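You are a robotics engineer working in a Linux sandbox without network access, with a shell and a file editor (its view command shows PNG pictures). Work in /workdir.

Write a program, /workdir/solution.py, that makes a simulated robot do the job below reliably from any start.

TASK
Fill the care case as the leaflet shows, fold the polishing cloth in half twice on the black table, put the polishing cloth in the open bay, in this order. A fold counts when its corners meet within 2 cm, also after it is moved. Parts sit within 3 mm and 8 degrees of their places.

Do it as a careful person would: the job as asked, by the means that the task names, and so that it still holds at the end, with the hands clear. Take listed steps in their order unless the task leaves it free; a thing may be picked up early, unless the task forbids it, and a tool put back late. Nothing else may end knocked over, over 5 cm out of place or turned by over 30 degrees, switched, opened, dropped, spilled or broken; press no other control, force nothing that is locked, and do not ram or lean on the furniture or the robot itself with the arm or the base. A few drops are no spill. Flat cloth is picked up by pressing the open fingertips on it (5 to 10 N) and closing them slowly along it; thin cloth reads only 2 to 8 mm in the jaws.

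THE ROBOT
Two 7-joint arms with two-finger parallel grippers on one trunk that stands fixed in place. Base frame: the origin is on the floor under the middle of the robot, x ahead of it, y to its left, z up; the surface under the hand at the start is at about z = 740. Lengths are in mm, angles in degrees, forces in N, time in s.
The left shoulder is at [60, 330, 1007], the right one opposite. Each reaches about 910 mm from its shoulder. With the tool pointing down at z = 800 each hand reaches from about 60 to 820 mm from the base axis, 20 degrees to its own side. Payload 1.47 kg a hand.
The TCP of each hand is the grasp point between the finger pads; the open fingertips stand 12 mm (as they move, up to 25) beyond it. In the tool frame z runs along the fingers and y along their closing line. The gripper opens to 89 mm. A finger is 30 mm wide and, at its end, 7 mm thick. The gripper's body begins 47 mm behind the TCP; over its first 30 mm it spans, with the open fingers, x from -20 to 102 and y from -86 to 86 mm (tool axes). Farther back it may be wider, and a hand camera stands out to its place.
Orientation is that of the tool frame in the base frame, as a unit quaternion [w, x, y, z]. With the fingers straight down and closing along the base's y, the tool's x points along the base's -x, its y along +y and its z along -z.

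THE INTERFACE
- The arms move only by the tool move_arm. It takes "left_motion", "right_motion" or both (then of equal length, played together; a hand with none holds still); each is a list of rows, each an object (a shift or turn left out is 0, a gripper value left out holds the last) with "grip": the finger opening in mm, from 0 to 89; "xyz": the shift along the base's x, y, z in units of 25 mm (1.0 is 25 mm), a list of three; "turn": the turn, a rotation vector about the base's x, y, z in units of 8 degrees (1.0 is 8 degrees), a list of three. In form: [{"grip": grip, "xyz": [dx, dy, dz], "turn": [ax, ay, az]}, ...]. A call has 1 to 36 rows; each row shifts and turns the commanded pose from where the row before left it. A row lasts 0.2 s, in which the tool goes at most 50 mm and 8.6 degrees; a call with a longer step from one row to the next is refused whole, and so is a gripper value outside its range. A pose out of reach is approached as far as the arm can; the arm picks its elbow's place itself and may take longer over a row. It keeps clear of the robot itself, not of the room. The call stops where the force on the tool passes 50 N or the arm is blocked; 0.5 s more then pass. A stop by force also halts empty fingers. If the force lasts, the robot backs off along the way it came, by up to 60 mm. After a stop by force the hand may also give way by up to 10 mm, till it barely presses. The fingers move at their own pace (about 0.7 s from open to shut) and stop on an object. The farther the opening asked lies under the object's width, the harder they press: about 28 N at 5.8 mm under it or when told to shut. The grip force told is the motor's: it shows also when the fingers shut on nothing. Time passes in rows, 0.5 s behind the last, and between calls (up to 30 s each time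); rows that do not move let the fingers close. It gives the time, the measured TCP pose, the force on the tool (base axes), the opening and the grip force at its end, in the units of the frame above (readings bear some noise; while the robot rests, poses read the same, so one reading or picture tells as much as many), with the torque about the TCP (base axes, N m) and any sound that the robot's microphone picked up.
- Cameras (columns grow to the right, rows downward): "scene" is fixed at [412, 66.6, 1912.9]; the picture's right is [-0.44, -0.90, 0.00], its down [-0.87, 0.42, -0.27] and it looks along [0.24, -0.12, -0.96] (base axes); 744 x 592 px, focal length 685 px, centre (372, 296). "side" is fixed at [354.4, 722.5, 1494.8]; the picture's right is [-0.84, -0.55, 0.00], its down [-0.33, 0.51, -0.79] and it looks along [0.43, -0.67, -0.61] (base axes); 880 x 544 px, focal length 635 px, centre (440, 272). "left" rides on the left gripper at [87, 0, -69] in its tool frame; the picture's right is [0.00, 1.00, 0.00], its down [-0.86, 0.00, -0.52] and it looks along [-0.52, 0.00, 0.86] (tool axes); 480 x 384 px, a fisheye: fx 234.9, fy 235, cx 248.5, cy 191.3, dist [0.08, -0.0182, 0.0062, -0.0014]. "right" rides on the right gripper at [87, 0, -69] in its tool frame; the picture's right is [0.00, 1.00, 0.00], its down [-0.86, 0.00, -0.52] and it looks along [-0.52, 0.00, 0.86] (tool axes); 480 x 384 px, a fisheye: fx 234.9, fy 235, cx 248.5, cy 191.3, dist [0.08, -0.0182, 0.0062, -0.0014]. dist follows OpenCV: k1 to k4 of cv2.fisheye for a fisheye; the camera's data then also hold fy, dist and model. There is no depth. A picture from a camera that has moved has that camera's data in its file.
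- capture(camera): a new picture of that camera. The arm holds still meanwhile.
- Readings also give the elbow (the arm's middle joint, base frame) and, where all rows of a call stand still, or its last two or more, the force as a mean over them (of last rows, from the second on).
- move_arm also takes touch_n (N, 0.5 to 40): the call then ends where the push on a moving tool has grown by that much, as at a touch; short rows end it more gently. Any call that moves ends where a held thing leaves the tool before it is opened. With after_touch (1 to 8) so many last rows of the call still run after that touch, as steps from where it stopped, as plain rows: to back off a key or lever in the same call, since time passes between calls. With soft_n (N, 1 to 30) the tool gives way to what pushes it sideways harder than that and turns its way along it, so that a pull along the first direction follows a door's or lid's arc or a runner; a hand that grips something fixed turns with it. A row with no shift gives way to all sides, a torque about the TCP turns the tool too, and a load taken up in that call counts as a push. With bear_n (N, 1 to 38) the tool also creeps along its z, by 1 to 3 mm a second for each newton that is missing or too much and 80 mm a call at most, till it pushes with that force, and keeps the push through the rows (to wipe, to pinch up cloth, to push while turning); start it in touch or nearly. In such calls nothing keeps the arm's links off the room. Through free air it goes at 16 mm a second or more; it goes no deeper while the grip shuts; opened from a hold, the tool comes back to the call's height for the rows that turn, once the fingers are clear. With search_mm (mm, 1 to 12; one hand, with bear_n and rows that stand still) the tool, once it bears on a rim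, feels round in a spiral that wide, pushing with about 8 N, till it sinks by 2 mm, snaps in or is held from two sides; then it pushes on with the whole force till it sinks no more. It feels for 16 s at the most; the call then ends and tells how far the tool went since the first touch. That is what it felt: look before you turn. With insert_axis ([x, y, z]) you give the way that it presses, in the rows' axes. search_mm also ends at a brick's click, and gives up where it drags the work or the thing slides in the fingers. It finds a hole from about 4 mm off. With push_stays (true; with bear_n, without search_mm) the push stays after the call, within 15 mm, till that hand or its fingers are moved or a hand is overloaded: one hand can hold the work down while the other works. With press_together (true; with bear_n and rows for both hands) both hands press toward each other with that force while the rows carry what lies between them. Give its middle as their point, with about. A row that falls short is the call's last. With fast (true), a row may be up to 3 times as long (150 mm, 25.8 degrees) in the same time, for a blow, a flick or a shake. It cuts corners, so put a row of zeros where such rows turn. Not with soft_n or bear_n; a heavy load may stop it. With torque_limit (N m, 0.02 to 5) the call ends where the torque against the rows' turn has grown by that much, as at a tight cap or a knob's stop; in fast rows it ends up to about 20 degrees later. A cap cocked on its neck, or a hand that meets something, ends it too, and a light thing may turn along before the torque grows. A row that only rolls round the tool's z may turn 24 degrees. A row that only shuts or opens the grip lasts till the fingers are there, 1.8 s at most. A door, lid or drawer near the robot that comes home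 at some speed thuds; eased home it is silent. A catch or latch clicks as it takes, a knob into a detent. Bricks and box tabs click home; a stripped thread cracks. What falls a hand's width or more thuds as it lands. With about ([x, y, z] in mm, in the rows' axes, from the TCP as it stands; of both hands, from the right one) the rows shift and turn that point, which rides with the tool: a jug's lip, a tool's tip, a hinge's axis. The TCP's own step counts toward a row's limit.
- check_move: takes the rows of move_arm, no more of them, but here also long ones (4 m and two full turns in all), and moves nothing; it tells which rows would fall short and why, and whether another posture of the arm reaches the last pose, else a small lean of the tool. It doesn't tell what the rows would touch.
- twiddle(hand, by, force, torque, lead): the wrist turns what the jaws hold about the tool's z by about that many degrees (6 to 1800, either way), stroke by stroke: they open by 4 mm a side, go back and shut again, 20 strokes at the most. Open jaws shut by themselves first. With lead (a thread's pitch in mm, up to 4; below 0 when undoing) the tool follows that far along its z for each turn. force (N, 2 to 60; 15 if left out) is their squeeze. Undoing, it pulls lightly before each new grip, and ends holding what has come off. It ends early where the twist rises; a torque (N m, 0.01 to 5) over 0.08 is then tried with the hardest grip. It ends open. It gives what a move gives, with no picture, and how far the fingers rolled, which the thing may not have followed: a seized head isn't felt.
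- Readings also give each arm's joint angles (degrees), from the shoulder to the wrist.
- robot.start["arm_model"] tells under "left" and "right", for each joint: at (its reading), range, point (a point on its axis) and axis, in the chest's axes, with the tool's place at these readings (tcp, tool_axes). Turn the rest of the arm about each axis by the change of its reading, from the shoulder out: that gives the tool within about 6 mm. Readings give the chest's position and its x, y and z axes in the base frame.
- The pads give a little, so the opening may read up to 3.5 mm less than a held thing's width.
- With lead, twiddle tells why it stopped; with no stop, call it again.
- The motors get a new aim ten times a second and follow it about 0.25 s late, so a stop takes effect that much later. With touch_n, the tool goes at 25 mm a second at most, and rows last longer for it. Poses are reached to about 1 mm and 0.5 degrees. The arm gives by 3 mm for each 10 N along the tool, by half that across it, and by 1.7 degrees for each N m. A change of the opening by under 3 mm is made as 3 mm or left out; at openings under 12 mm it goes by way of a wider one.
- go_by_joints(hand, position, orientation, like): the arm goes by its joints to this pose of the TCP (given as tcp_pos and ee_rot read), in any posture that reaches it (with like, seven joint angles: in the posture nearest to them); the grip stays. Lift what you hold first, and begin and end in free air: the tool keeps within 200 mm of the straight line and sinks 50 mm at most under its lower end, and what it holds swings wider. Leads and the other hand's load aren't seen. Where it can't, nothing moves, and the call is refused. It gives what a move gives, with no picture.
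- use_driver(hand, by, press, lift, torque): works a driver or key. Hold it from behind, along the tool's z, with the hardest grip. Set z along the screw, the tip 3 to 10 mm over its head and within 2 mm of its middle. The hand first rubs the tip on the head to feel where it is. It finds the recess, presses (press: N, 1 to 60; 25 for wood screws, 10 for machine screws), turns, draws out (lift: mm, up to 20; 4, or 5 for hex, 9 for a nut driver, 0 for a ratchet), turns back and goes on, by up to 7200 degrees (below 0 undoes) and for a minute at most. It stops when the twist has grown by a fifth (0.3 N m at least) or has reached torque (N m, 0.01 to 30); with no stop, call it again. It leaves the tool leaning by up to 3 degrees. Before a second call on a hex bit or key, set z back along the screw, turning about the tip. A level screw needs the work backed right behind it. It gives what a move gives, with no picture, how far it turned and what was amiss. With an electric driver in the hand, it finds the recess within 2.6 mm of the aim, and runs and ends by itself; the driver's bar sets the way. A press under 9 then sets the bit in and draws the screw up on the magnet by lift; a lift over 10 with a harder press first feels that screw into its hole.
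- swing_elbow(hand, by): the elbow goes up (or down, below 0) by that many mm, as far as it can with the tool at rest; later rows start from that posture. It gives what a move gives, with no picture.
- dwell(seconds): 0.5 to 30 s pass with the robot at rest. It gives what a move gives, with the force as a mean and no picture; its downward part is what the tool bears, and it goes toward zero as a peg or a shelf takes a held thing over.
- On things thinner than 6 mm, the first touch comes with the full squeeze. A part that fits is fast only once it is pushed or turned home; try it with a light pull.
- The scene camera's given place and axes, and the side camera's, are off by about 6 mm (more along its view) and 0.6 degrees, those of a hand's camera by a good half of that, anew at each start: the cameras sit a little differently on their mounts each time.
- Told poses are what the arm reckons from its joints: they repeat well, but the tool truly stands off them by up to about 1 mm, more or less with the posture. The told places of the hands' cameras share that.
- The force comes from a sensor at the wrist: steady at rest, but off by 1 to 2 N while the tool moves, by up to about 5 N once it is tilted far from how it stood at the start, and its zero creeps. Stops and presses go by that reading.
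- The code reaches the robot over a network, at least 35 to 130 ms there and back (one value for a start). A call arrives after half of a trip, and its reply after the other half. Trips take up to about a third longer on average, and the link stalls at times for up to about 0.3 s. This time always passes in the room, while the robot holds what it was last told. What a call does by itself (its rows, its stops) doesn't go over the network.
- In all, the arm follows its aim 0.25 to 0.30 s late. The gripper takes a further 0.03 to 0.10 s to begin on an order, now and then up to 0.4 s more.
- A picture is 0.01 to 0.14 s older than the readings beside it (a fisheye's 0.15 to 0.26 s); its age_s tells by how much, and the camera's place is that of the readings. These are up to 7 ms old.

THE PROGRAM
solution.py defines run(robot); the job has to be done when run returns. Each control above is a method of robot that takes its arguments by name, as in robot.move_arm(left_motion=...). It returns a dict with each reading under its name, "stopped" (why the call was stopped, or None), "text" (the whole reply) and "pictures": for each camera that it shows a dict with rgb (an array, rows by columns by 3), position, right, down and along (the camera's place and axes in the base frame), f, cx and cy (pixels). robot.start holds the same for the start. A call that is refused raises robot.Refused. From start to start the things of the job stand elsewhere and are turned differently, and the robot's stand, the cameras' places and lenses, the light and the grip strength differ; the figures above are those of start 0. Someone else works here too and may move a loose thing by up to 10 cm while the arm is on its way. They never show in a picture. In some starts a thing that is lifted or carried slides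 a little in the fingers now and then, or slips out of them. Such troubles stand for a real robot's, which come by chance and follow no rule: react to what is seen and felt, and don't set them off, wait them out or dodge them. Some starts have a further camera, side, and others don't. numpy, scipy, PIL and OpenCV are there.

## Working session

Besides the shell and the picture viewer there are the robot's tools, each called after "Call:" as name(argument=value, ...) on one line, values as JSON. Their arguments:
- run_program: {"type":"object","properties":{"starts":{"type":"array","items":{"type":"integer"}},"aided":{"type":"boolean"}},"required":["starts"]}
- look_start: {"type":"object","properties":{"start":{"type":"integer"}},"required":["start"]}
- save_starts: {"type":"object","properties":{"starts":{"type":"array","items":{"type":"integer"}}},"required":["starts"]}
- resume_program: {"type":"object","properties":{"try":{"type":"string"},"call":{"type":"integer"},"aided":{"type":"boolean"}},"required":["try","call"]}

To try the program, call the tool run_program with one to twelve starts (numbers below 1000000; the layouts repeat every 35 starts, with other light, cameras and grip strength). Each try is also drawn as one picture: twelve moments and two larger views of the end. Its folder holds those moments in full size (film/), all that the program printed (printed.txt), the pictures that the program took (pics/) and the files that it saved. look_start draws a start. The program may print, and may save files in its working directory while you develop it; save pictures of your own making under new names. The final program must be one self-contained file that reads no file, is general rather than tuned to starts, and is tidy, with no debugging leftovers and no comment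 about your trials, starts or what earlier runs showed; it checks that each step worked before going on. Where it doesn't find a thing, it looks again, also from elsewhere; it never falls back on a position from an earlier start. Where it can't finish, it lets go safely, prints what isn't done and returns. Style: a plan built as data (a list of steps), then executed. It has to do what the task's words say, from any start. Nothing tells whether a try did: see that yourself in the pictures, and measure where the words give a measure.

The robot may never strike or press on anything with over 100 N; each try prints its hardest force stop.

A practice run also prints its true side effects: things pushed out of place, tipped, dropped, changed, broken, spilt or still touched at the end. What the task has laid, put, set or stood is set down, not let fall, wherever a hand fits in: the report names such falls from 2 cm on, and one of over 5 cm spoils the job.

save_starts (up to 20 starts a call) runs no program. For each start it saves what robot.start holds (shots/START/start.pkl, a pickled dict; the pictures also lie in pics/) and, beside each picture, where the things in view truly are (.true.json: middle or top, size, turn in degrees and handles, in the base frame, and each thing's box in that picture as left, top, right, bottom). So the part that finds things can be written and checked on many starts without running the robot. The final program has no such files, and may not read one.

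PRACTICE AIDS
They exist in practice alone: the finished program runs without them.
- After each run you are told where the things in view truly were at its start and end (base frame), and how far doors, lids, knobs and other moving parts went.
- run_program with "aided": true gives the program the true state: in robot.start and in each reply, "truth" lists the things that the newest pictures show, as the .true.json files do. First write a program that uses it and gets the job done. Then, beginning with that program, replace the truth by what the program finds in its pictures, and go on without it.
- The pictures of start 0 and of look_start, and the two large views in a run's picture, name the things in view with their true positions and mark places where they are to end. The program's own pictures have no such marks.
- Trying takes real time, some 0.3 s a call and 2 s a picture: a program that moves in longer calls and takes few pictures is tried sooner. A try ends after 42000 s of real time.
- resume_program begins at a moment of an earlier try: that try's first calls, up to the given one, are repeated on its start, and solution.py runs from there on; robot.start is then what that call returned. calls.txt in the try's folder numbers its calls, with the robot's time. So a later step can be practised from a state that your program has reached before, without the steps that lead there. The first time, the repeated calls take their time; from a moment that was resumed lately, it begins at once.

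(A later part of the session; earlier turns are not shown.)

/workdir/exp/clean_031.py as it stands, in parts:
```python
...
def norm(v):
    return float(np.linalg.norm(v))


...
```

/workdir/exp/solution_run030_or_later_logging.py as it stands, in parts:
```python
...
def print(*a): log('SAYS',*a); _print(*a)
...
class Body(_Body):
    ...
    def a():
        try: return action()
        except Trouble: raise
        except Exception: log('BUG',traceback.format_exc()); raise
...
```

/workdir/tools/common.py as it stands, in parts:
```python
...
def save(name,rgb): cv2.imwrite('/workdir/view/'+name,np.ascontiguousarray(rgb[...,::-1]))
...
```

Call:
run_program(starts=[239,240,241,242,243,244,245,246,247,249,250,251], aided=false)

```text
start 239: the program ran to its end; ended at 8 s after 5 calls; force stops 0; side effects: none; picture: runs/031_start239/film.png
truly, at the start (base frame, mm): care case middle [455.0, -385.0, 760.0], turned -103.0 degrees; groove wash bottle middle [548.0, 383.0, 789.0], turned -123.0 degrees; stylus drops vial middle [467.0, 406.0, 770.0], turned -74.0 degrees; bubble level middle [366.0, 276.0, 756.0], turned -20.0 degrees; singles adapter middle [680.0, 269.0, 759.0], turned -86.0 degrees; tip putty pot middle [463.0, 169.0, 760.0], turned -116.0 degrees; groove brush middle [276.0, 227.0, 759.0], turned 131.0 degrees; polishing cloth middle [374.0, -26.0, 761.0], its own corners [[337.0, 88.0, 741.0], [346.0, -30.0, 741.0], [460.0, -72.0, 748.0], [310.0, -10.0, 741.0]], 24% lying open; black table top [550.0, -120.0, 740.0], turned -90.0 degrees; open bay top [396.0, -371.0, 748.0], turned -103.0 degrees
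truly, at the end (base frame, mm): care case middle [455.0, -385.0, 760.0], turned -103.0 degrees; groove wash bottle middle [548.0, 383.0, 789.0], turned -123.0 degrees; stylus drops vial middle [467.0, 406.0, 770.0], turned -74.0 degrees; bubble level middle [366.0, 276.0, 756.0], turned -20.0 degrees; singles adapter middle [680.0, 269.0, 759.0], turned -86.0 degrees; tip putty pot middle [463.0, 169.0, 760.0], turned -116.0 degrees; groove brush middle [276.0, 227.0, 759.0], turned 131.0 degrees; polishing cloth middle [374.0, -26.0, 761.0], its own corners [[337.0, 88.0, 741.0], [346.0, -30.0, 741.0], [460.0, -72.0, 748.0], [310.0, -10.0, 741.0]], 24% lying open; black table top [550.0, -120.0, 740.0], turned -90.0 degrees; open bay top [396.0, -371.0, 748.0], turned -103.0 degrees
find the case: the table's edge is not in view
find the case: the table's edge is not in view
find the case: the table's edge is not in view
Not done: find the case; find the parts; seat the wash bottle; seat the drops vial; seat the bubble level; seat the singles adapter; seat the putty pot; seat the groove brush; spread the cloth; fold the cloth; slide the halved cloth to the edge; fold the cloth again; slide the folded cloth to the edge; put the cloth in the bay; draw the cloth off the bay's walls

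start 240: the program ran to its end; ended at 1655 s after 764 calls; force stops 0; side effects: none; picture: runs/031_start240/film.png
truly, at the start (base frame, mm): care case middle [574.0, -408.0, 760.0], turned 21.0 degrees; groove wash bottle middle [698.0, 319.0, 789.0], turned -176.0 degrees; stylus drops vial middle [508.0, 279.0, 770.0], turned 149.0 degrees; bubble level middle [655.0, 121.0, 756.0], turned -92.0 degrees; singles adapter middle [503.0, 416.0, 759.0], turned 111.0 degrees; tip putty pot middle [414.0, 0.0, 760.0], turned -63.0 degrees; groove brush middle [462.0, 148.0, 759.0], turned 17.0 degrees; polishing cloth middle [559.0, -13.0, 762.0], its own corners [[566.0, 125.0, 748.0], [548.0, -14.0, 741.0], [645.0, -53.0, 741.0], [503.0, 15.0, 748.0]], 20% lying open; black table top [700.0, -70.0, 740.0], turned -90.0 degrees; open bay top [596.0, -465.0, 748.0], turned 21.0 degrees
truly, at the end (base frame, mm): care case middle [574.0, -408.0, 760.0], turned 21.0 degrees; groove wash bottle middle [460.0, -313.0, 797.0], turned 115.0 degrees; stylus drops vial middle [476.0, -375.0, 778.0], turned 3.0 degrees; bubble level middle [527.0, -287.0, 764.0], turned 152.0 degrees; singles adapter middle [593.0, -262.0, 767.0], turned 57.0 degrees; tip putty pot middle [622.0, -317.0, 768.0], turned -102.0 degrees; groove brush middle [550.0, -346.0, 767.0], turned 21.0 degrees; polishing cloth middle [595.0, -442.0, 760.0], its own corners [[504.0, -422.0, 749.0], [509.0, -421.0, 759.0], [501.0, -425.0, 758.0], [500.0, -424.0, 756.0]], 21% lying open; black table top [700.0, -70.0, 740.0], turned -90.0 degrees; open bay top [596.0, -465.0, 748.0], turned 21.0 degrees
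All done.

start 241: the program ran to its end; ended at 780 s after 395 calls; force stops 0; side effects: none; picture: runs/031_start241/film.png
truly, at the start (base frame, mm): care case middle [632.0, -393.0, 760.0], turned 153.0 degrees; groove wash bottle middle [508.0, 139.0, 789.0], turned 90.0 degrees; stylus drops vial middle [702.0, -60.0, 770.0], turned -84.0 degrees; bubble level middle [653.0, 209.0, 756.0], turned -126.0 degrees; singles adapter middle [500.0, 333.0, 759.0], turned 95.0 degrees; tip putty pot middle [451.0, 169.0, 760.0], turned -33.0 degrees; groove brush middle [693.0, 453.0, 759.0], turned -144.0 degrees; polishing cloth middle [600.0, 5.0, 756.0], its own corners [[579.0, 116.0, 741.0], [599.0, 19.0, 741.0], [704.0, -102.0, 741.0], [492.0, -45.0, 741.0]], 30% lying open; black table top [750.0, -70.0, 740.0], turned -90.0 degrees; open bay top [660.0, -339.0, 748.0], turned 153.0 degrees
truly, at the end (base frame, mm): care case middle [632.0, -393.0, 760.0], turned 153.0 degrees; groove wash bottle middle [635.0, -540.0, 797.0], turned 33.0 degrees; stylus drops vial middle [673.0, -488.0, 778.0], turned -128.0 degrees; bubble level middle [574.0, -508.0, 764.0], turned 90.0 degrees; singles adapter middle [511.0, -477.0, 767.0], turned -4.0 degrees; tip putty pot middle [533.0, -416.0, 768.0], turned -91.0 degrees; groove brush middle [602.0, -451.0, 767.0], turned 153.0 degrees; polishing cloth middle [668.0, -332.0, 752.0], its own corners [[630.0, -239.0, 751.0], [627.0, -238.0, 753.0], [629.0, -240.0, 760.0], [630.0, -239.0, 749.0]], 26% lying open; black table top [750.0, -70.0, 740.0], turned -90.0 degrees; open bay top [660.0, -339.0, 748.0], turned 153.0 degrees
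All done.

start 242: the program ran to its end; ended at 903 s after 436 calls; force stops 0; side effects: none; picture: runs/031_start242/film.png
truly, at the start (base frame, mm): care case middle [673.0, -401.0, 760.0], turned 47.0 degrees; groove wash bottle middle [639.0, 471.0, 789.0], turned -52.0 degrees; stylus drops vial middle [586.0, 247.0, 770.0], turned 56.0 degrees; bubble level middle [753.0, 70.0, 756.0], turned -14.0 degrees; singles adapter middle [485.0, 278.0, 759.0], turned 180.0 degrees; tip putty pot middle [462.0, 349.0, 760.0], turned 30.0 degrees; groove brush middle [754.0, 161.0, 759.0], turned -123.0 degrees; polishing cloth middle [565.0, -15.0, 758.0], its own corners [[554.0, 99.0, 741.0], [553.0, 1.0, 741.0], [660.0, -135.0, 744.0], [485.0, 0.0, 741.0]], 27% lying open; black table top [750.0, -20.0, 740.0], turned -90.0 degrees; open bay top [717.0, -443.0, 748.0], turned 47.0 degrees
truly, at the end (base frame, mm): care case middle [673.0, -401.0, 760.0], turned 47.0 degrees; groove wash bottle middle [531.0, -363.0, 797.0], turned -121.0 degrees; stylus drops vial middle [570.0, -415.0, 778.0], turned 118.0 degrees; bubble level middle [578.0, -312.0, 764.0], turned 75.0 degrees; singles adapter middle [626.0, -261.0, 767.0], turned 179.0 degrees; tip putty pot middle [678.0, -300.0, 768.0], turned -56.0 degrees; groove brush middle [625.0, -355.0, 767.0], turned -133.0 degrees; polishing cloth middle [714.0, -435.0, 752.0], its own corners [[616.0, -446.0, 751.0], [610.0, -448.0, 753.0], [612.0, -446.0, 754.0], [619.0, -446.0, 749.0]], 26% lying open; black table top [750.0, -20.0, 740.0], turned -90.0 degrees; open bay top [717.0, -443.0, 748.0], turned 47.0 degrees
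All done.

start 243: the program ran to its end; ended at 812 s after 393 calls; force stops 0; side effects: none; picture: runs/031_start243/film.png
truly, at the start (base frame, mm): care case middle [603.0, -344.0, 760.0], turned -175.0 degrees; groove wash bottle middle [428.0, 98.0, 789.0], turned 164.0 degrees; stylus drops vial middle [770.0, 294.0, 770.0], turned -2.0 degrees; bubble level middle [693.0, 171.0, 756.0], turned 174.0 degrees; singles adapter middle [536.0, 245.0, 759.0], turned -44.0 degrees; tip putty pot middle [686.0, 94.0, 760.0], turned -7.0 degrees; groove brush middle [558.0, 342.0, 759.0], turned -61.0 degrees; polishing cloth middle [521.0, -25.0, 761.0], its own corners [[487.0, 93.0, 741.0], [518.0, -21.0, 741.0], [643.0, -72.0, 741.0], [436.0, -45.0, 741.0]], 24% lying open; black table top [700.0, -70.0, 740.0], turned -90.0 degrees; open bay top [598.0, -283.0, 748.0], turned -175.0 degrees
truly, at the end (base frame, mm): care case middle [603.0, -344.0, 760.0], turned -175.0 degrees; groove wash bottle middle [685.0, -466.0, 797.0], turned 112.0 degrees; stylus drops vial middle [689.0, -403.0, 778.0], turned -51.0 degrees; bubble level middle [616.0, -473.0, 764.0], turned 77.0 degrees; singles adapter middle [546.0, -479.0, 767.0], turned 180.0 degrees; tip putty pot middle [533.0, -417.0, 768.0], turned 62.0 degrees; groove brush middle [610.0, -410.0, 767.0], turned 5.0 degrees; polishing cloth middle [595.0, -281.0, 752.0], its own corners [[518.0, -216.0, 754.0], [519.0, -213.0, 749.0], [518.0, -211.0, 751.0], [519.0, -215.0, 753.0]], 26% lying open; black table top [700.0, -70.0, 740.0], turned -90.0 degrees; open bay top [598.0, -283.0, 748.0], turned -175.0 degrees
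seat the groove brush: stopped in row 4 (right hand): the held thing left the tool; the commanded pose is now the measured one
All done.

start 244: the program ran to its end; ended at 1057 s after 502 calls; force stops 0; side effects: none; picture: runs/031_start244/film.png
truly, at the start (base frame, mm): care case middle [657.0, -374.0, 760.0], turned 146.0 degrees; groove wash bottle middle [832.0, 431.0, 789.0], turned 126.0 degrees; stylus drops vial middle [532.0, 385.0, 770.0], turned 112.0 degrees; bubble level middle [797.0, 34.0, 756.0], turned -145.0 degrees; singles adapter middle [706.0, 234.0, 759.0], turned -146.0 degrees; tip putty pot middle [494.0, 122.0, 760.0], turned 77.0 degrees; groove brush middle [555.0, 239.0, 759.0], turned 157.0 degrees; polishing cloth middle [647.0, 14.0, 760.0], its own corners [[623.0, 128.0, 741.0], [639.0, 21.0, 741.0], [758.0, -75.0, 750.0], [559.0, 18.0, 741.0]], 26% lying open; black table top [800.0, -70.0, 740.0], turned -90.0 degrees; open bay top [692.0, -324.0, 748.0], turned 146.0 degrees
truly, at the end (base frame, mm): care case middle [657.0, -374.0, 760.0], turned 146.0 degrees; groove wash bottle middle [641.0, -522.0, 797.0], turned -19.0 degrees; stylus drops vial middle [686.0, -474.0, 778.0], turned 41.0 degrees; bubble level middle [584.0, -481.0, 764.0], turned 81.0 degrees; singles adapter middle [526.0, -442.0, 767.0], turned 129.0 degrees; tip putty pot middle [556.0, -385.0, 768.0], turned 29.0 degrees; groove brush middle [621.0, -429.0, 767.0], turned 145.0 degrees; polishing cloth middle [695.0, -333.0, 752.0], its own corners [[593.0, -340.0, 753.0], [592.0, -336.0, 752.0], [596.0, -342.0, 751.0], [596.0, -341.0, 749.0]], 27% lying open; black table top [800.0, -70.0, 740.0], turned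 -90.0 degrees; open bay top [692.0, -324.0, 748.0], turned 146.0 degrees
All done.

start 245: the program ran to its end; ended at 1017 s after 474 calls; force stops 0; side effects: none; picture: runs/031_start245/film.png
truly, at the start (base frame, mm): care case middle [758.0, -396.0, 760.0], turned 158.0 degrees; groove wash bottle middle [469.0, 211.0, 789.0], turned 116.0 degrees; stylus drops vial middle [594.0, 289.0, 770.0], turned -48.0 degrees; bubble level middle [817.0, 415.0, 756.0], turned 175.0 degrees; singles adapter middle [726.0, 257.0, 759.0], turned -72.0 degrees; tip putty pot middle [594.0, 40.0, 760.0], turned -169.0 degrees; groove brush middle [570.0, 207.0, 759.0], turned 5.0 degrees; polishing cloth middle [684.0, 67.0, 761.0], its own corners [[615.0, 151.0, 741.0], [677.0, 60.0, 741.0], [824.0, 16.0, 746.0], [610.0, 63.0, 743.0]], 24% lying open; black table top [800.0, -70.0, 740.0], turned -90.0 degrees; open bay top [781.0, -339.0, 748.0], turned 158.0 degrees
truly, at the end (base frame, mm): care case middle [758.0, -396.0, 760.0], turned 158.0 degrees; groove wash bottle middle [775.0, -543.0, 797.0], turned 64.0 degrees; stylus drops vial middle [808.0, -486.0, 778.0], turned -123.0 degrees; bubble level middle [711.0, -518.0, 764.0], turned 72.0 degrees; singles adapter middle [646.0, -492.0, 767.0], turned -155.0 degrees; tip putty pot middle [661.0, -429.0, 768.0], turned 156.0 degrees; groove brush middle [734.0, -458.0, 767.0], turned -22.0 degrees; polishing cloth middle [788.0, -354.0, 752.0], its own corners [[686.0, -384.0, 758.0], [683.0, -379.0, 755.0], [697.0, -382.0, 750.0], [698.0, -378.0, 749.0]], 27% lying open; black table top [800.0, -70.0, 740.0], turned -90.0 degrees; open bay top [781.0, -339.0, 748.0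], turned 158.0 degrees
seat the bubble level: stopped in row 7 (left hand): the held thing left the tool; the commanded pose is now the measured one
seat the bubble level: stopped in row 5 (right hand): the held thing left the tool; the commanded pose is now the measured one
All done.

start 246: the program ran to its end; ended at 871 s after 433 calls; force stops 0; side effects: none; picture: runs/031_start246/film.png
truly, at the start (base frame, mm): care case middle [668.0, -293.0, 760.0], turned 107.0 degrees; groove wash bottle middle [569.0, 278.0, 789.0], turned 128.0 degrees; stylus drops vial middle [530.0, 510.0, 770.0], turned -6.0 degrees; bubble level middle [627.0, 426.0, 756.0], turned 90.0 degrees; singles adapter middle [445.0, 291.0, 759.0], turned -22.0 degrees; tip putty pot middle [752.0, 194.0, 760.0], turned 25.0 degrees; groove brush middle [443.0, 471.0, 759.0], turned -10.0 degrees; polishing cloth middle [600.0, 55.0, 756.0], its own corners [[579.0, 166.0, 741.0], [599.0, 69.0, 741.0], [704.0, -52.0, 741.0], [492.0, 5.0, 741.0]], 30% lying open; black table top [750.0, -20.0, 740.0], turned -90.0 degrees; open bay top [727.0, -275.0, 748.0], turned 107.0 degrees
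truly, at the end (base frame, mm): care case middle [669.0, -293.0, 760.0], turned 107.0 degrees; groove wash bottle middle [566.0, -400.0, 797.0], turned 131.0 degrees; stylus drops vial middle [629.0, -389.0, 778.0], turned -101.0 degrees; bubble level middle [545.0, -333.0, 764.0], turned 119.0 degrees; singles adapter middle [525.0, -265.0, 767.0], turned -39.0 degrees; tip putty pot middle [582.0, -238.0, 768.0], turned 1.0 degrees; groove brush middle [605.0, -312.0, 767.0], turned -72.0 degrees; polishing cloth middle [735.0, -273.0, 752.0], its own corners [[777.0, -183.0, 754.0], [778.0, -179.0, 749.0], [779.0, -180.0, 751.0], [776.0, -181.0, 753.0]], 27% lying open; black table top [750.0, -20.0, 740.0], turned -90.0 degrees; open bay top [727.0, -275.0, 748.0], turned 107.0 degrees
seat the drops vial: stopped in row 6 (left hand): the held thing left the tool; the commanded pose is now the measured one
seat the singles adapter: stopped in row 6 (right hand): the held thing left the tool; the commanded pose is now the measured one
All done.

start 247: the program ran to its end; ended at 753 s after 380 calls; force stops 0; side effects: none; picture: runs/031_start247/film.png
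truly, at the start (base frame, mm): care case middle [714.0, -365.0, 760.0], turned 110.0 degrees; groove wash bottle middle [781.0, 114.0, 789.0], turned -48.0 degrees; stylus drops vial middle [549.0, 260.0, 770.0], turned -32.0 degrees; bubble level middle [491.0, 469.0, 756.0], turned 128.0 degrees; singles adapter middle [684.0, 526.0, 759.0], turned -71.0 degrees; tip putty pot middle [563.0, 169.0, 760.0], turned -47.0 degrees; groove brush middle [603.0, 342.0, 759.0], turned -25.0 degrees; polishing cloth middle [689.0, 132.0, 758.0], its own corners [[656.0, 253.0, 741.0], [688.0, 152.0, 741.0], [794.0, 42.0, 741.0], [600.0, 96.0, 742.0]], 27% lying open; black table top [800.0, 30.0, 740.0], turned -90.0 degrees; open bay top [771.0, -344.0, 748.0], turned 110.0 degrees
truly, at the end (base frame, mm): care case middle [714.0, -365.0, 760.0], turned 110.0 degrees; groove wash bottle middle [616.0, -475.0, 797.0], turned -105.0 degrees; stylus drops vial middle [679.0, -462.0, 778.0], turned -88.0 degrees; bubble level middle [592.0, -409.0, 764.0], turned 66.0 degrees; singles adapter middle [569.0, -343.0, 767.0], turned -143.0 degrees; tip putty pot middle [626.0, -313.0, 768.0], turned -58.0 degrees; groove brush middle [652.0, -388.0, 767.0], turned -71.0 degrees; polishing cloth middle [773.0, -326.0, 756.0], its own corners [[685.0, -293.0, 750.0], [675.0, -299.0, 754.0], [678.0, -296.0, 754.0], [686.0, -294.0, 749.0]], 25% lying open; black table top [800.0, 30.0, 740.0], turned -90.0 degrees; open bay top [771.0, -344.0, 748.0], turned 110.0 degrees
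All done.

start 249: the program ran to its end; ended at 752 s after 384 calls; force stops 0; side effects: none; picture: runs/031_start249/film.png
truly, at the start (base frame, mm): care case middle [553.0, -411.0, 760.0], turned 54.0 degrees; groove wash bottle middle [396.0, 152.0, 789.0], turned 54.0 degrees; stylus drops vial middle [419.0, 318.0, 770.0], turned -127.0 degrees; bubble level middle [356.0, -14.0, 756.0], turned 114.0 degrees; singles adapter middle [640.0, 108.0, 759.0], turned -142.0 degrees; tip putty pot middle [377.0, 381.0, 760.0], turned 174.0 degrees; groove brush middle [574.0, 203.0, 759.0], turned -36.0 degrees; polishing cloth middle [500.0, 5.0, 756.0], its own corners [[479.0, 116.0, 741.0], [499.0, 19.0, 741.0], [604.0, -102.0, 741.0], [392.0, -45.0, 741.0]], 30% lying open; black table top [650.0, -70.0, 740.0], turned -90.0 degrees; open bay top [603.0, -447.0, 748.0], turned 54.0 degrees
truly, at the end (base frame, mm): care case middle [553.0, -411.0, 760.0], turned 54.0 degrees; groove wash bottle middle [406.0, -392.0, 797.0], turned 5.0 degrees; stylus drops vial middle [453.0, -437.0, 778.0], turned -137.0 degrees; bubble level middle [448.0, -335.0, 764.0], turned 46.0 degrees; singles adapter middle [489.0, -278.0, 767.0], turned 168.0 degrees; tip putty pot middle [546.0, -309.0, 768.0], turned 110.0 degrees; groove brush middle [500.0, -373.0, 767.0], turned -125.0 degrees; polishing cloth middle [594.0, -436.0, 756.0], its own corners [[498.0, -458.0, 753.0], [502.0, -465.0, 749.0], [500.0, -466.0, 751.0], [500.0, -460.0, 752.0]], 25% lying open; black table top [650.0, -70.0, 740.0], turned -90.0 degrees; open bay top [603.0, -447.0, 748.0], turned 54.0 degrees
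seat the bubble level: stopped in row 5 (right hand): the held thing left the tool; the commanded pose is now the measured one
All done.

start 250: the program ran to its end; ended at 925 s after 467 calls; force stops 0; side effects: none; picture: runs/031_start250/film.png
truly, at the start (base frame, mm): care case middle [571.0, -311.0, 760.0], turned 137.0 degrees; groove wash bottle middle [638.0, 171.0, 789.0], turned 99.0 degrees; stylus drops vial middle [344.0, 491.0, 770.0], turned -151.0 degrees; bubble level middle [444.0, 398.0, 756.0], turned 68.0 degrees; singles adapter middle [665.0, 494.0, 759.0], turned 24.0 degrees; tip putty pot middle [346.0, 214.0, 760.0], turned 104.0 degrees; groove brush middle [396.0, 131.0, 759.0], turned 177.0 degrees; polishing cloth middle [463.0, 67.0, 757.0], its own corners [[458.0, 170.0, 741.0], [449.0, 70.0, 741.0], [534.0, -6.0, 746.0], [389.0, 94.0, 741.0]], 25% lying open; black table top [650.0, 30.0, 740.0], turned -90.0 degrees; open bay top [612.0, -267.0, 748.0], turned 137.0 degrees
truly, at the end (base frame, mm): care case middle [571.0, -312.0, 760.0], turned 137.0 degrees; groove wash bottle middle [534.0, -454.0, 797.0], turned 101.0 degrees; stylus drops vial middle [584.0, -415.0, 778.0], turned 103.0 degrees; bubble level middle [482.0, -407.0, 764.0], turned 38.0 degrees; singles adapter middle [431.0, -358.0, 767.0], turned 7.0 degrees; tip putty pot middle [470.0, -306.0, 768.0], turned 39.0 degrees; groove brush middle [526.0, -359.0, 767.0], turned 137.0 degrees; polishing cloth middle [626.0, -260.0, 756.0], its own corners [[612.0, -164.0, 751.0], [613.0, -162.0, 756.0], [614.0, -163.0, 757.0], [611.0, -166.0, 749.0]], 25% lying open; black table top [650.0, 30.0, 740.0], turned -90.0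 degrees; open bay top [612.0, -267.0, 748.0], turned 137.0 degrees
seat the singles adapter: stopped in row 4 (right hand): the held thing left the tool; the commanded pose is now the measured one
spread the cloth: the fingers closed without the cloth
All done.

start 251: the program ran to its end; ended at 770 s after 369 calls; force stops 0; side effects: none; picture: runs/031_start251/film.png
truly, at the start (base frame, mm): care case middle [561.0, -441.0, 760.0], turned -163.0 degrees; groove wash bottle middle [439.0, 283.0, 789.0], turned -110.0 degrees; stylus drops vial middle [728.0, 19.0, 770.0], turned 132.0 degrees; bubble level middle [391.0, 193.0, 756.0], turned 0.0 degrees; singles adapter middle [631.0, 353.0, 759.0], turned -158.0 degrees; tip putty pot middle [408.0, 89.0, 760.0], turned -75.0 degrees; groove brush middle [641.0, 201.0, 759.0], turned -72.0 degrees; polishing cloth middle [547.0, -52.0, 757.0], its own corners [[515.0, 60.0, 741.0], [537.0, -28.0, 741.0], [657.0, -147.0, 741.0], [467.0, -79.0, 741.0]], 26% lying open; black table top [700.0, -70.0, 740.0], turned -90.0 degrees; open bay top [543.0, -383.0, 748.0], turned -163.0 degrees
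truly, at the end (base frame, mm): care case middle [562.0, -441.0, 760.0], turned -162.0 degrees; groove wash bottle middle [668.0, -543.0, 797.0], turned 178.0 degrees; stylus drops vial middle [658.0, -480.0, 778.0], turned -176.0 degrees; bubble level middle [602.0, -566.0, 764.0], turned -113.0 degrees; singles adapter middle [534.0, -587.0, 767.0], turned 151.0 degrees; tip putty pot middle [508.0, -527.0, 768.0], turned -151.0 degrees; groove brush middle [582.0, -503.0, 767.0], turned 18.0 degrees; polishing cloth middle [543.0, -374.0, 752.0], its own corners [[450.0, -332.0, 752.0], [451.0, -334.0, 754.0], [452.0, -334.0, 755.0], [451.0, -332.0, 749.0]], 26% lying open; black table top [700.0, -70.0, 740.0], turned -90.0 degrees; open bay top [543.0, -383.0, 748.0], turned -162.0 degrees
All done.
```

```bash
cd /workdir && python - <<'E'
import numpy as np, itertools
C={240:[[504,-422,749],[509,-421,759],[501,-425,758],[500,-424,756]],
241:[[630,-239,751],[627,-238,753],[629,-240,760],[630,-239,749]],
242:[[616,-446,751],[610,-448,753],[612,-446,754],[619,-446,749]],
243:[[518,-216,754],[519,-213,749],[518,-211,751],[519,-215,753]],
244:[[593,-340,753],[592,-336,752],[596,-342,751],[596,-341,749]],
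245:[[686,-384,758],[683,-379,755],[697,-382,750],[698,-378,749]],
246:[[777,-183,754],[778,-179,749],[779,-180,751],[776,-181,753]],
247:[[685,-293,750],[675,-299,754],[678,-296,754],[686,-294,749]],
249:[[498,-458,753],[502,-465,749],[500,-466,751],[500,-460,752]],
250:[[612,-164,751],[613,-162,756],[614,-163,757],[611,-166,749]],
251:[[450,-332,752],[451,-334,754],[452,-334,755],[451,-332,749]]}
for k,c in C.items():
    c=np.array(c,float); print(k,round(max(np.linalg.norm(a-b) for a,b in itertools.combinations(c,2)),1))
E
ls runs/031_start239 runs/031_start239/pics runs/031_start240/film; grep -n "def find_room" -B30 -A75 src/c_sight.py src/c_sight2.py | cut -d- -f3- | head -190
```

```text
240 11.2
241 11.1
242 10.0
243 5.9
244 7.3
245 16.2
246 6.5
247 13.1
249 9.0
250 9.1
251 6.4
runs/031_start239:
calls.txt
film
film.png
pics
printed.txt
solution.py

runs/031_start239/pics:
000_left.json
000_left.png
000_right.json
000_right.png
000_scene.json
000_scene.png
000_side.json
000_side.png
004_scene.json
004_scene.png
005_scene.json
005_scene.png
006_scene.json
006_scene.png

runs/031_start240/film:
00_0s.png
01_44s.png
02_98s.png
03_147s.png
04_242s.png
05_378s.png
06_592s.png
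07_770s.png
08_954s.png
09_1119s.png
10_1382s.png
11_1655s.png
            "paper": (green > 1.7) & (ruddy < 1.18) & (warm < 1.3),
            "wood": (green > 0.8) & (ruddy > 1.18) & (ruddy < 1.56) & (warm > 1.3),
            "insert": (red > 0.6) & (ruddy > 1.5) & (warm < 1.35),
            "cloth": (red > 1.0) & (ruddy > 1.56) & (warm > 1.45),
            "sheen": (red > 1.5) & (ruddy > 1.3) & (warm < 1.5),
            "surely cloth": (red > 1.0) & (ruddy > 1.6) & (warm > 1.7)}


def disc(radius):
    return cv2.getStructuringElement(cv2.MORPH_ELLIPSE, (2 * int(radius) + 1,) * 2)


def outlines(mask, grid, close=0.0, trim=0.0):
    """The outer outlines of a mask's patches in the room, counterclockwise and largest first."""
    mask = cv2.morphologyEx(mask.astype(np.uint8), cv2.MORPH_CLOSE, disc(close / grid.cell))
    mask = cv2.morphologyEx(mask, cv2.MORPH_OPEN, disc(trim / grid.cell))
    found = cv2.findContours(mask, cv2.RETR_EXTERNAL, cv2.CHAIN_APPROX_NONE)[0]
    return [grid.place(c[:, 0]) for c in sorted(found, key=cv2.contourArea, reverse=True)]


def area(outline):
    return cv2.contourArea(outline.astype(np.float32))


def box_around(outline):
    """The smallest rectangle around an outline, as a frame and its half sizes."""
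    centre, size, yaw = cv2.minAreaRect(outline.astype(np.float32))
    return Frame(np.array(centre), yaw), np.array(size) / 2


src/c_sight.py:115:def find_room(view):
    """The table and the leaflet, as seen by a camera that overlooks them."""
    grid = Grid([600.0, 0.0], np.array([520.0, 840.0]), 4.0)
    masks = colour_masks(view.sample(at(grid.xy, TABLE_Z), tinted(view)))
    steps = (masks["table"][:-4] & masks["wood"][4:]).sum(1) * (grid.xy[2:-2, 0, 0] < 560.0)
    near = grid.xy[np.argmax(ndimage.uniform_filter1d(steps, 3)) + 2, 0, 0]
    tops = outlines(masks["table"] & (grid.xy[..., 0] > near), grid, close=8.0, trim=12.0)
    if steps.max() * grid.cell < 300.0 or not tops:
        raise Trouble("the table's edge is not in view")
    sides = np.concatenate([top[:, 1] for top in tops if area(top) >= 0.1 * area(tops[0])])
    return Room(near, sides.min(), sides.max(), find_leaflet(masks["paper"], grid, near))


def find_leaflet(paper, grid, near):
    """The middle of the line at which the leaflet's paper rises from the table, or None."""
    paper = cv2.morphologyEx(cv2.morphologyEx(paper.astype(np.uint8), cv2.MORPH_CLOSE, disc(2)), cv2.MORPH_OPEN, disc(6))
    starts = grid.xy[:-1][(paper[:-1] > paper[1:])]
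    starts = starts[(starts[:, 0] > near + 300.0) & (starts[:, 0] < near + 620.0)]
    lines = [(yaw, starts[np.abs((starts - start) @ heading(yaw)) < 6.0]) for yaw in range(-24, 25) for start in starts[::8]]
    yaw, foot = max(lines, key=lambda line: len(line[1]), default=(0.0, []))
    if len(foot) * grid.cell < 200.0:
        return None
    middle = np.median(foot, 0)
    foot = foot[np.linalg.norm(foot - middle, axis=1) < 1.2 * LEAFLET_HALF]
    return Frame((foot[np.argmin(foot[:, 1])] + foot[np.argmax(foot[:, 1])]) / 2, float(yaw))


def find_case(view, room):
    """Roughly where the case is; its y axis points from the open bay to the red insert."""
    grid = Grid([room.near + 330.0, 0.0], np.array([330.0, 800.0]), 3.0)
    masks = colour_masks(view.sample(at(grid.xy, RIM_Z), tinted(view)))
    on_table = (room.inside(grid.xy) > 20.0) & (room.off_leaflet(at(grid.xy, TABLE_Z)) > -20.0)
    for outline in outlines((masks["wood"] | masks["insert"]) & on_table, grid, close=6.0, trim=9.0)[:3]:
        frame, half = box_around(outline)
        frame = Frame(frame.xy, frame.yaw + 90.0 * (half[0] > half[1]))
        insert = frame.to_local(grid.xy[masks["insert"] & (frame.outside(grid.xy, CASE_HALF) < 0.0)])
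        if np.abs(np.sort(half) - CASE_HALF).max() < 16.0 and len(insert) > 300:
            return Frame(frame.xy, wrap(frame.yaw + 180.0 * (np.median(insert[:, 1]) < 0.0)))
    return None


def edge_pixels(view, image, points, normals, reach):
    """Along each normal, the pixel where the image rises most steeply, and how steeply."""
    offsets = np.linspace(-1.3 * reach, 1.3 * reach, 41)
    probes = points[:, None] + normals[:, None] * offsets[:, None]
    slopes = ndimage.gaussian_filter1d(view.sample(probes, image), 0.5 / (offsets[1] - offsets[0]) + 0.5, order=1)
    best = np.argmax(slopes[:, 4:-4], 1) + 4
    rows = np.arange(len(points))
    return view.project(probes[rows, best]), slopes[rows, best] / (offsets[1] - offsets[0])


def case_edges(parts):
    """Points on the edges of the rim and of these parts' pockets, with normals toward the wood or the insert."""
    ways = [heading(a) for a in range(0, 360, 90)]
    edges = []

    def straight(centre, half, z, inward, kind):
        for way in ways:
            for share in np.linspace(-0.85, 0.85, 12):
                xy = centre + half * (way + share * across(way))
                edges.append([*xy, z, *(-way if inward else way), 0.0, kind])

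    inner = CASE_HALF - CASE_WALL
    low = DIVIDER_Y + CASE_WALL / 2
    straight(np.zeros(2), CASE_HALF - 0.4, RIM_Z, True, 0)
    straight(np.array([0.0, (inner[1] + low) / 2]), np.array([inner[0], (inner[1] - low) / 2]) - 0.2, RIM_Z, False, 0)
    for part in parts:
        half = part.half + POCKET_PLAY
        if part.long:
            straight(part.pocket, half, INSERT_Z, False, 1)
        else:
            edges += [[*(part.pocket + half * heading(a)), INSERT_Z, *heading(a), 0.0, 1] for a in range(0, 360, 15)]
    edges = np.array(edges)
    return edges[:, :3], edges[:, 3:6], edges[:, 6] > 0
```

View /workdir/runs/031_start239/film.png

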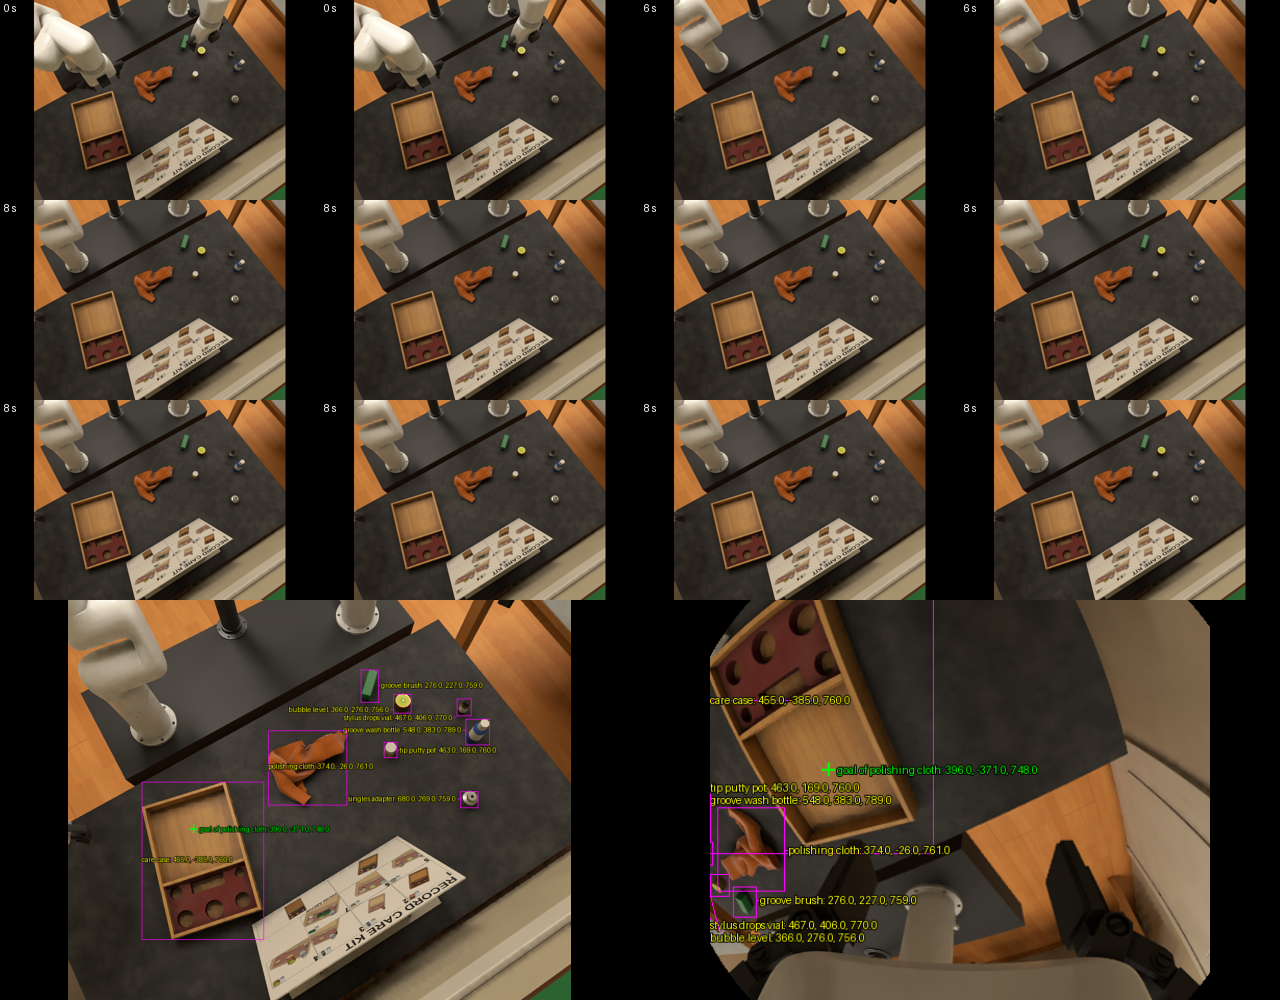

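View /workdir/runs/031_start240/film.png

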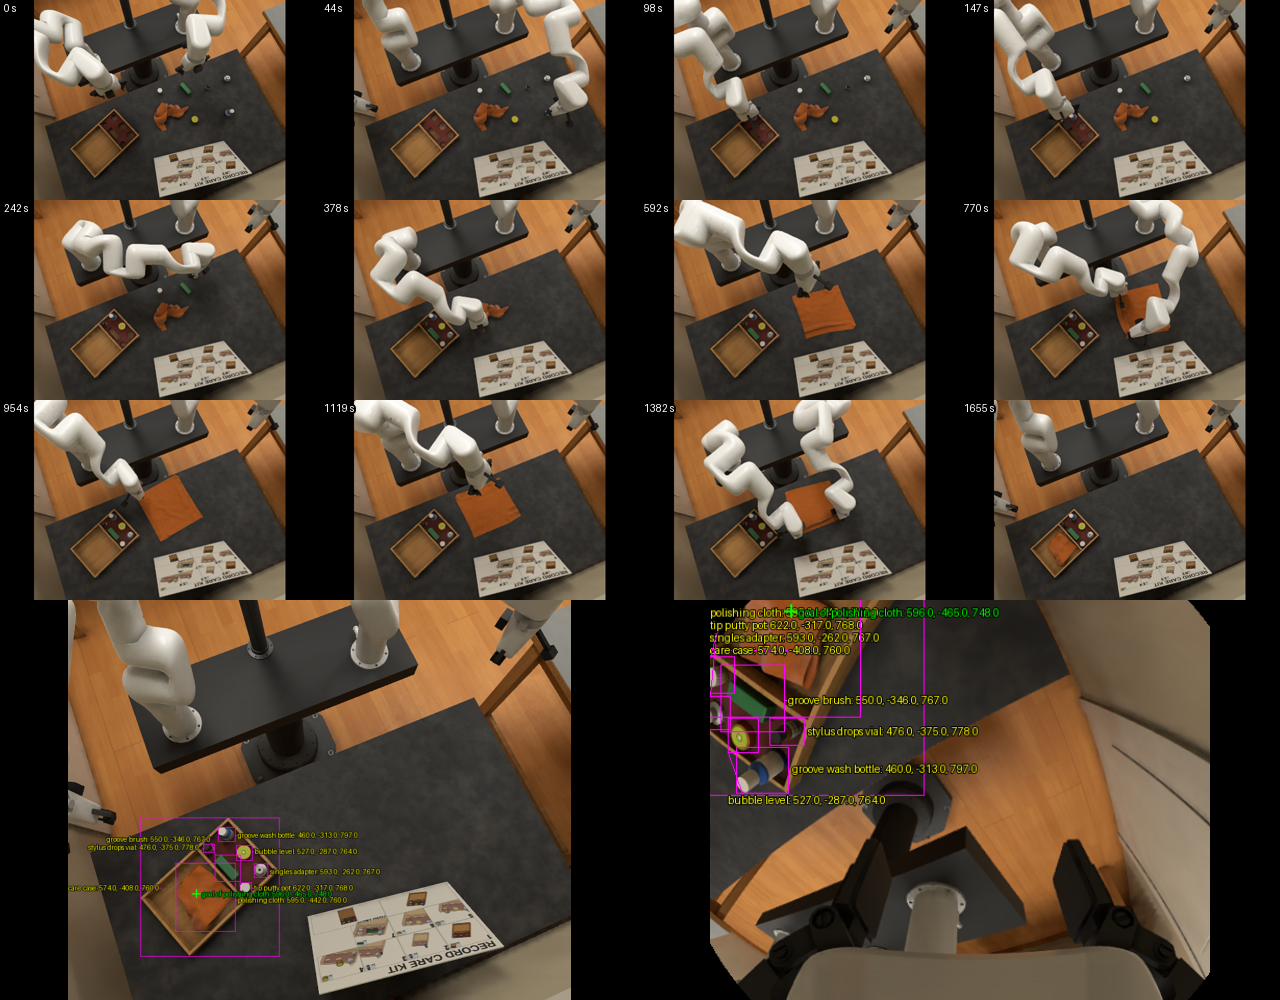

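```bash
cd /workdir && python - <<'E'
import glob,json,numpy as np,cv2
from PIL import Image
tiles=[]
for s in [240,241,242,243,244,245,246,247,249,250,251]:
    f=sorted(glob.glob(f'runs/031_start{s}/pics/*_right.png'))[-1]
    im=np.array(Image.open(f).convert('RGB'))[10:300,90:410].copy()
    cv2.putText(im,str(s),(5,20),0,0.7,(255,255,0),2); tiles.append(im)
tiles.append(tiles[0]*0)
Image.fromarray(np.vstack([np.hstack(tiles[i:i+4]) for i in (0,4,8)])).save('view/a.png')
E
tail -5 runs/031_start240/calls.txt; ls runs/031_start240/pics | tail -12; sed -n 1,114p src/c_sight.py
```

```text
760 1645.6 s move_arm
761 1646.8 s move_arm
762 1651.4 s move_arm
763 1651.5 s capture
764 1654.6 s move_arm
777_right.json
777_right.png
786_right.json
786_right.png
794_right.json
794_right.png
802_right.json
802_right.png
804_right.json
804_right.png
825_right.json
825_right.png


# ---------------------------------------------------------------- seeing the room

TABLE_Z, FLOOR_Z, INSERT_Z, RIM_Z = 740.0, 748.0, 766.0, 780.0
CASE_HALF, BAY_HALF = np.array([108.0, 166.0]), np.array([100.0, 97.0])
CASE_WALL, DIVIDER_Y, BAY_Y, POCKET_PLAY = 8.0, 40.0, -61.0, 0.6
CLOTH = np.array([294.5, 315.0])
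LEAFLET_HALF, LEAFLET_HEIGHT, LEAFLET_DEPTH = 220.0, 265.0, 195.0


@dataclass(frozen=True)
class Frame:
    """A place on the table and the bearing of its own x axis."""
    xy: np.ndarray
    yaw: float

    @property
    def axes(self):
        return np.array([heading(self.yaw), heading(self.yaw + 90.0)])

    def to_room(self, local):
        local = np.asarray(local, float)
        return np.concatenate([self.xy + local[..., :2] @ self.axes, local[..., 2:]], -1)

    def to_local(self, points):
        points = np.asarray(points, float)
        return np.concatenate([(points[..., :2] - self.xy) @ self.axes.T, points[..., 2:]], -1)

    def outside(self, points, half):
        """How far points lie outside a rectangle about this frame; below zero inside it."""
        beyond = np.abs(self.to_local(points)[..., :2]) - half
        return np.linalg.norm(np.maximum(beyond, 0.0), axis=-1) + np.minimum(beyond.max(-1), 0.0)


@dataclass
class Room:
    """The table's edges, the foot line of the standing leaflet, and the case."""
    near: float
    right: float
    left: float
    leaflet: Frame = None
    case: Frame = None

    def grid(self, cell):
        return Grid([self.near + 300.0, (self.left + self.right) / 2], np.array([340.0, 660.0]), cell)

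    def inside(self, xy):
        """How far points are from the nearest of the table's near and side edges."""
        return np.minimum(xy[..., 0] - self.near, np.minimum(xy[..., 1] - self.right, self.left - xy[..., 1]))

    def off_leaflet(self, points):
        """How far points are from the leaflet, whose face leans back from its foot."""
        if self.leaflet is None:
            return np.full(points.shape[:-1], 999.0)
        deep, side, z = np.moveaxis(self.leaflet.to_local(points), -1, 0)
        front = (z - TABLE_Z) * LEAFLET_DEPTH / 2 / LEAFLET_HEIGHT - deep
        return np.max([front, np.abs(side) - LEAFLET_HALF, z - TABLE_Z - LEAFLET_HEIGHT], 0)

    def free(self, xy, margin=0.0):
        """Where the bare table top is."""
        return ((self.inside(xy) > margin) & (self.case.outside(xy, CASE_HALF) > margin)
                & (self.off_leaflet(at(xy, TABLE_Z)) > margin))

    def support(self, xy, part):
        """The height of what a part at this place rests on."""
        local = self.case.to_local(xy)
        if self.case.outside(xy, CASE_HALF) > 0.0:
            return TABLE_Z
        return FLOOR_Z if local[1] < DIVIDER_Y or norm(local - part.pocket) < 4.0 else INSERT_Z


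def tinted(view):
    """The picture in multiples of the table's colour, which takes out the light and the camera's cast."""
    colours = view.sample(at(Grid([620.0, 0.0], np.array([300.0, 640.0]), 8.0).xy, TABLE_Z)).reshape(-1, 3)
    dull = (colours[:, 1] > 20) & (colours[:, 1] < 110) & (colours[:, 0] < 1.3 * colours[:, 1])
    table = np.median(colours[dull], 0) if dull.sum() > 50 else [54.0, 49.0, 42.0]
    return (view.rgb / table).astype(np.float32)


def colour_masks(colours):
    red, green, blue = np.moveaxis(cv2.GaussianBlur(colours, (0, 0), 0.8) + 0.02, -1, 0)
    ruddy, warm = red / green, green / blue
    return {"table": (green > 0.45) & (green < 1.6) & (ruddy < 1.15) & (warm < 1.2),
            "paper": (green > 1.7) & (ruddy < 1.18) & (warm < 1.3),
            "wood": (green > 0.8) & (ruddy > 1.18) & (ruddy < 1.56) & (warm > 1.3),
            "insert": (red > 0.6) & (ruddy > 1.5) & (warm < 1.35),
            "cloth": (red > 1.0) & (ruddy > 1.56) & (warm > 1.45),
            "sheen": (red > 1.5) & (ruddy > 1.3) & (warm < 1.5),
            "surely cloth": (red > 1.0) & (ruddy > 1.6) & (warm > 1.7)}


def disc(radius):
    return cv2.getStructuringElement(cv2.MORPH_ELLIPSE, (2 * int(radius) + 1,) * 2)


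def outlines(mask, grid, close=0.0, trim=0.0):
    """The outer outlines of a mask's patches in the room, counterclockwise and largest first."""
    mask = cv2.morphologyEx(mask.astype(np.uint8), cv2.MORPH_CLOSE, disc(close / grid.cell))
    mask = cv2.morphologyEx(mask, cv2.MORPH_OPEN, disc(trim / grid.cell))
    found = cv2.findContours(mask, cv2.RETR_EXTERNAL, cv2.CHAIN_APPROX_NONE)[0]
    return [grid.place(c[:, 0]) for c in sorted(found, key=cv2.contourArea, reverse=True)]


def area(outline):
    return cv2.contourArea(outline.astype(np.float32))


def box_around(outline):
    """The smallest rectangle around an outline, as a frame and its half sizes."""
    centre, size, yaw = cv2.minAreaRect(outline.astype(np.float32))
    return Frame(np.array(centre), yaw), np.array(size) / 2
```

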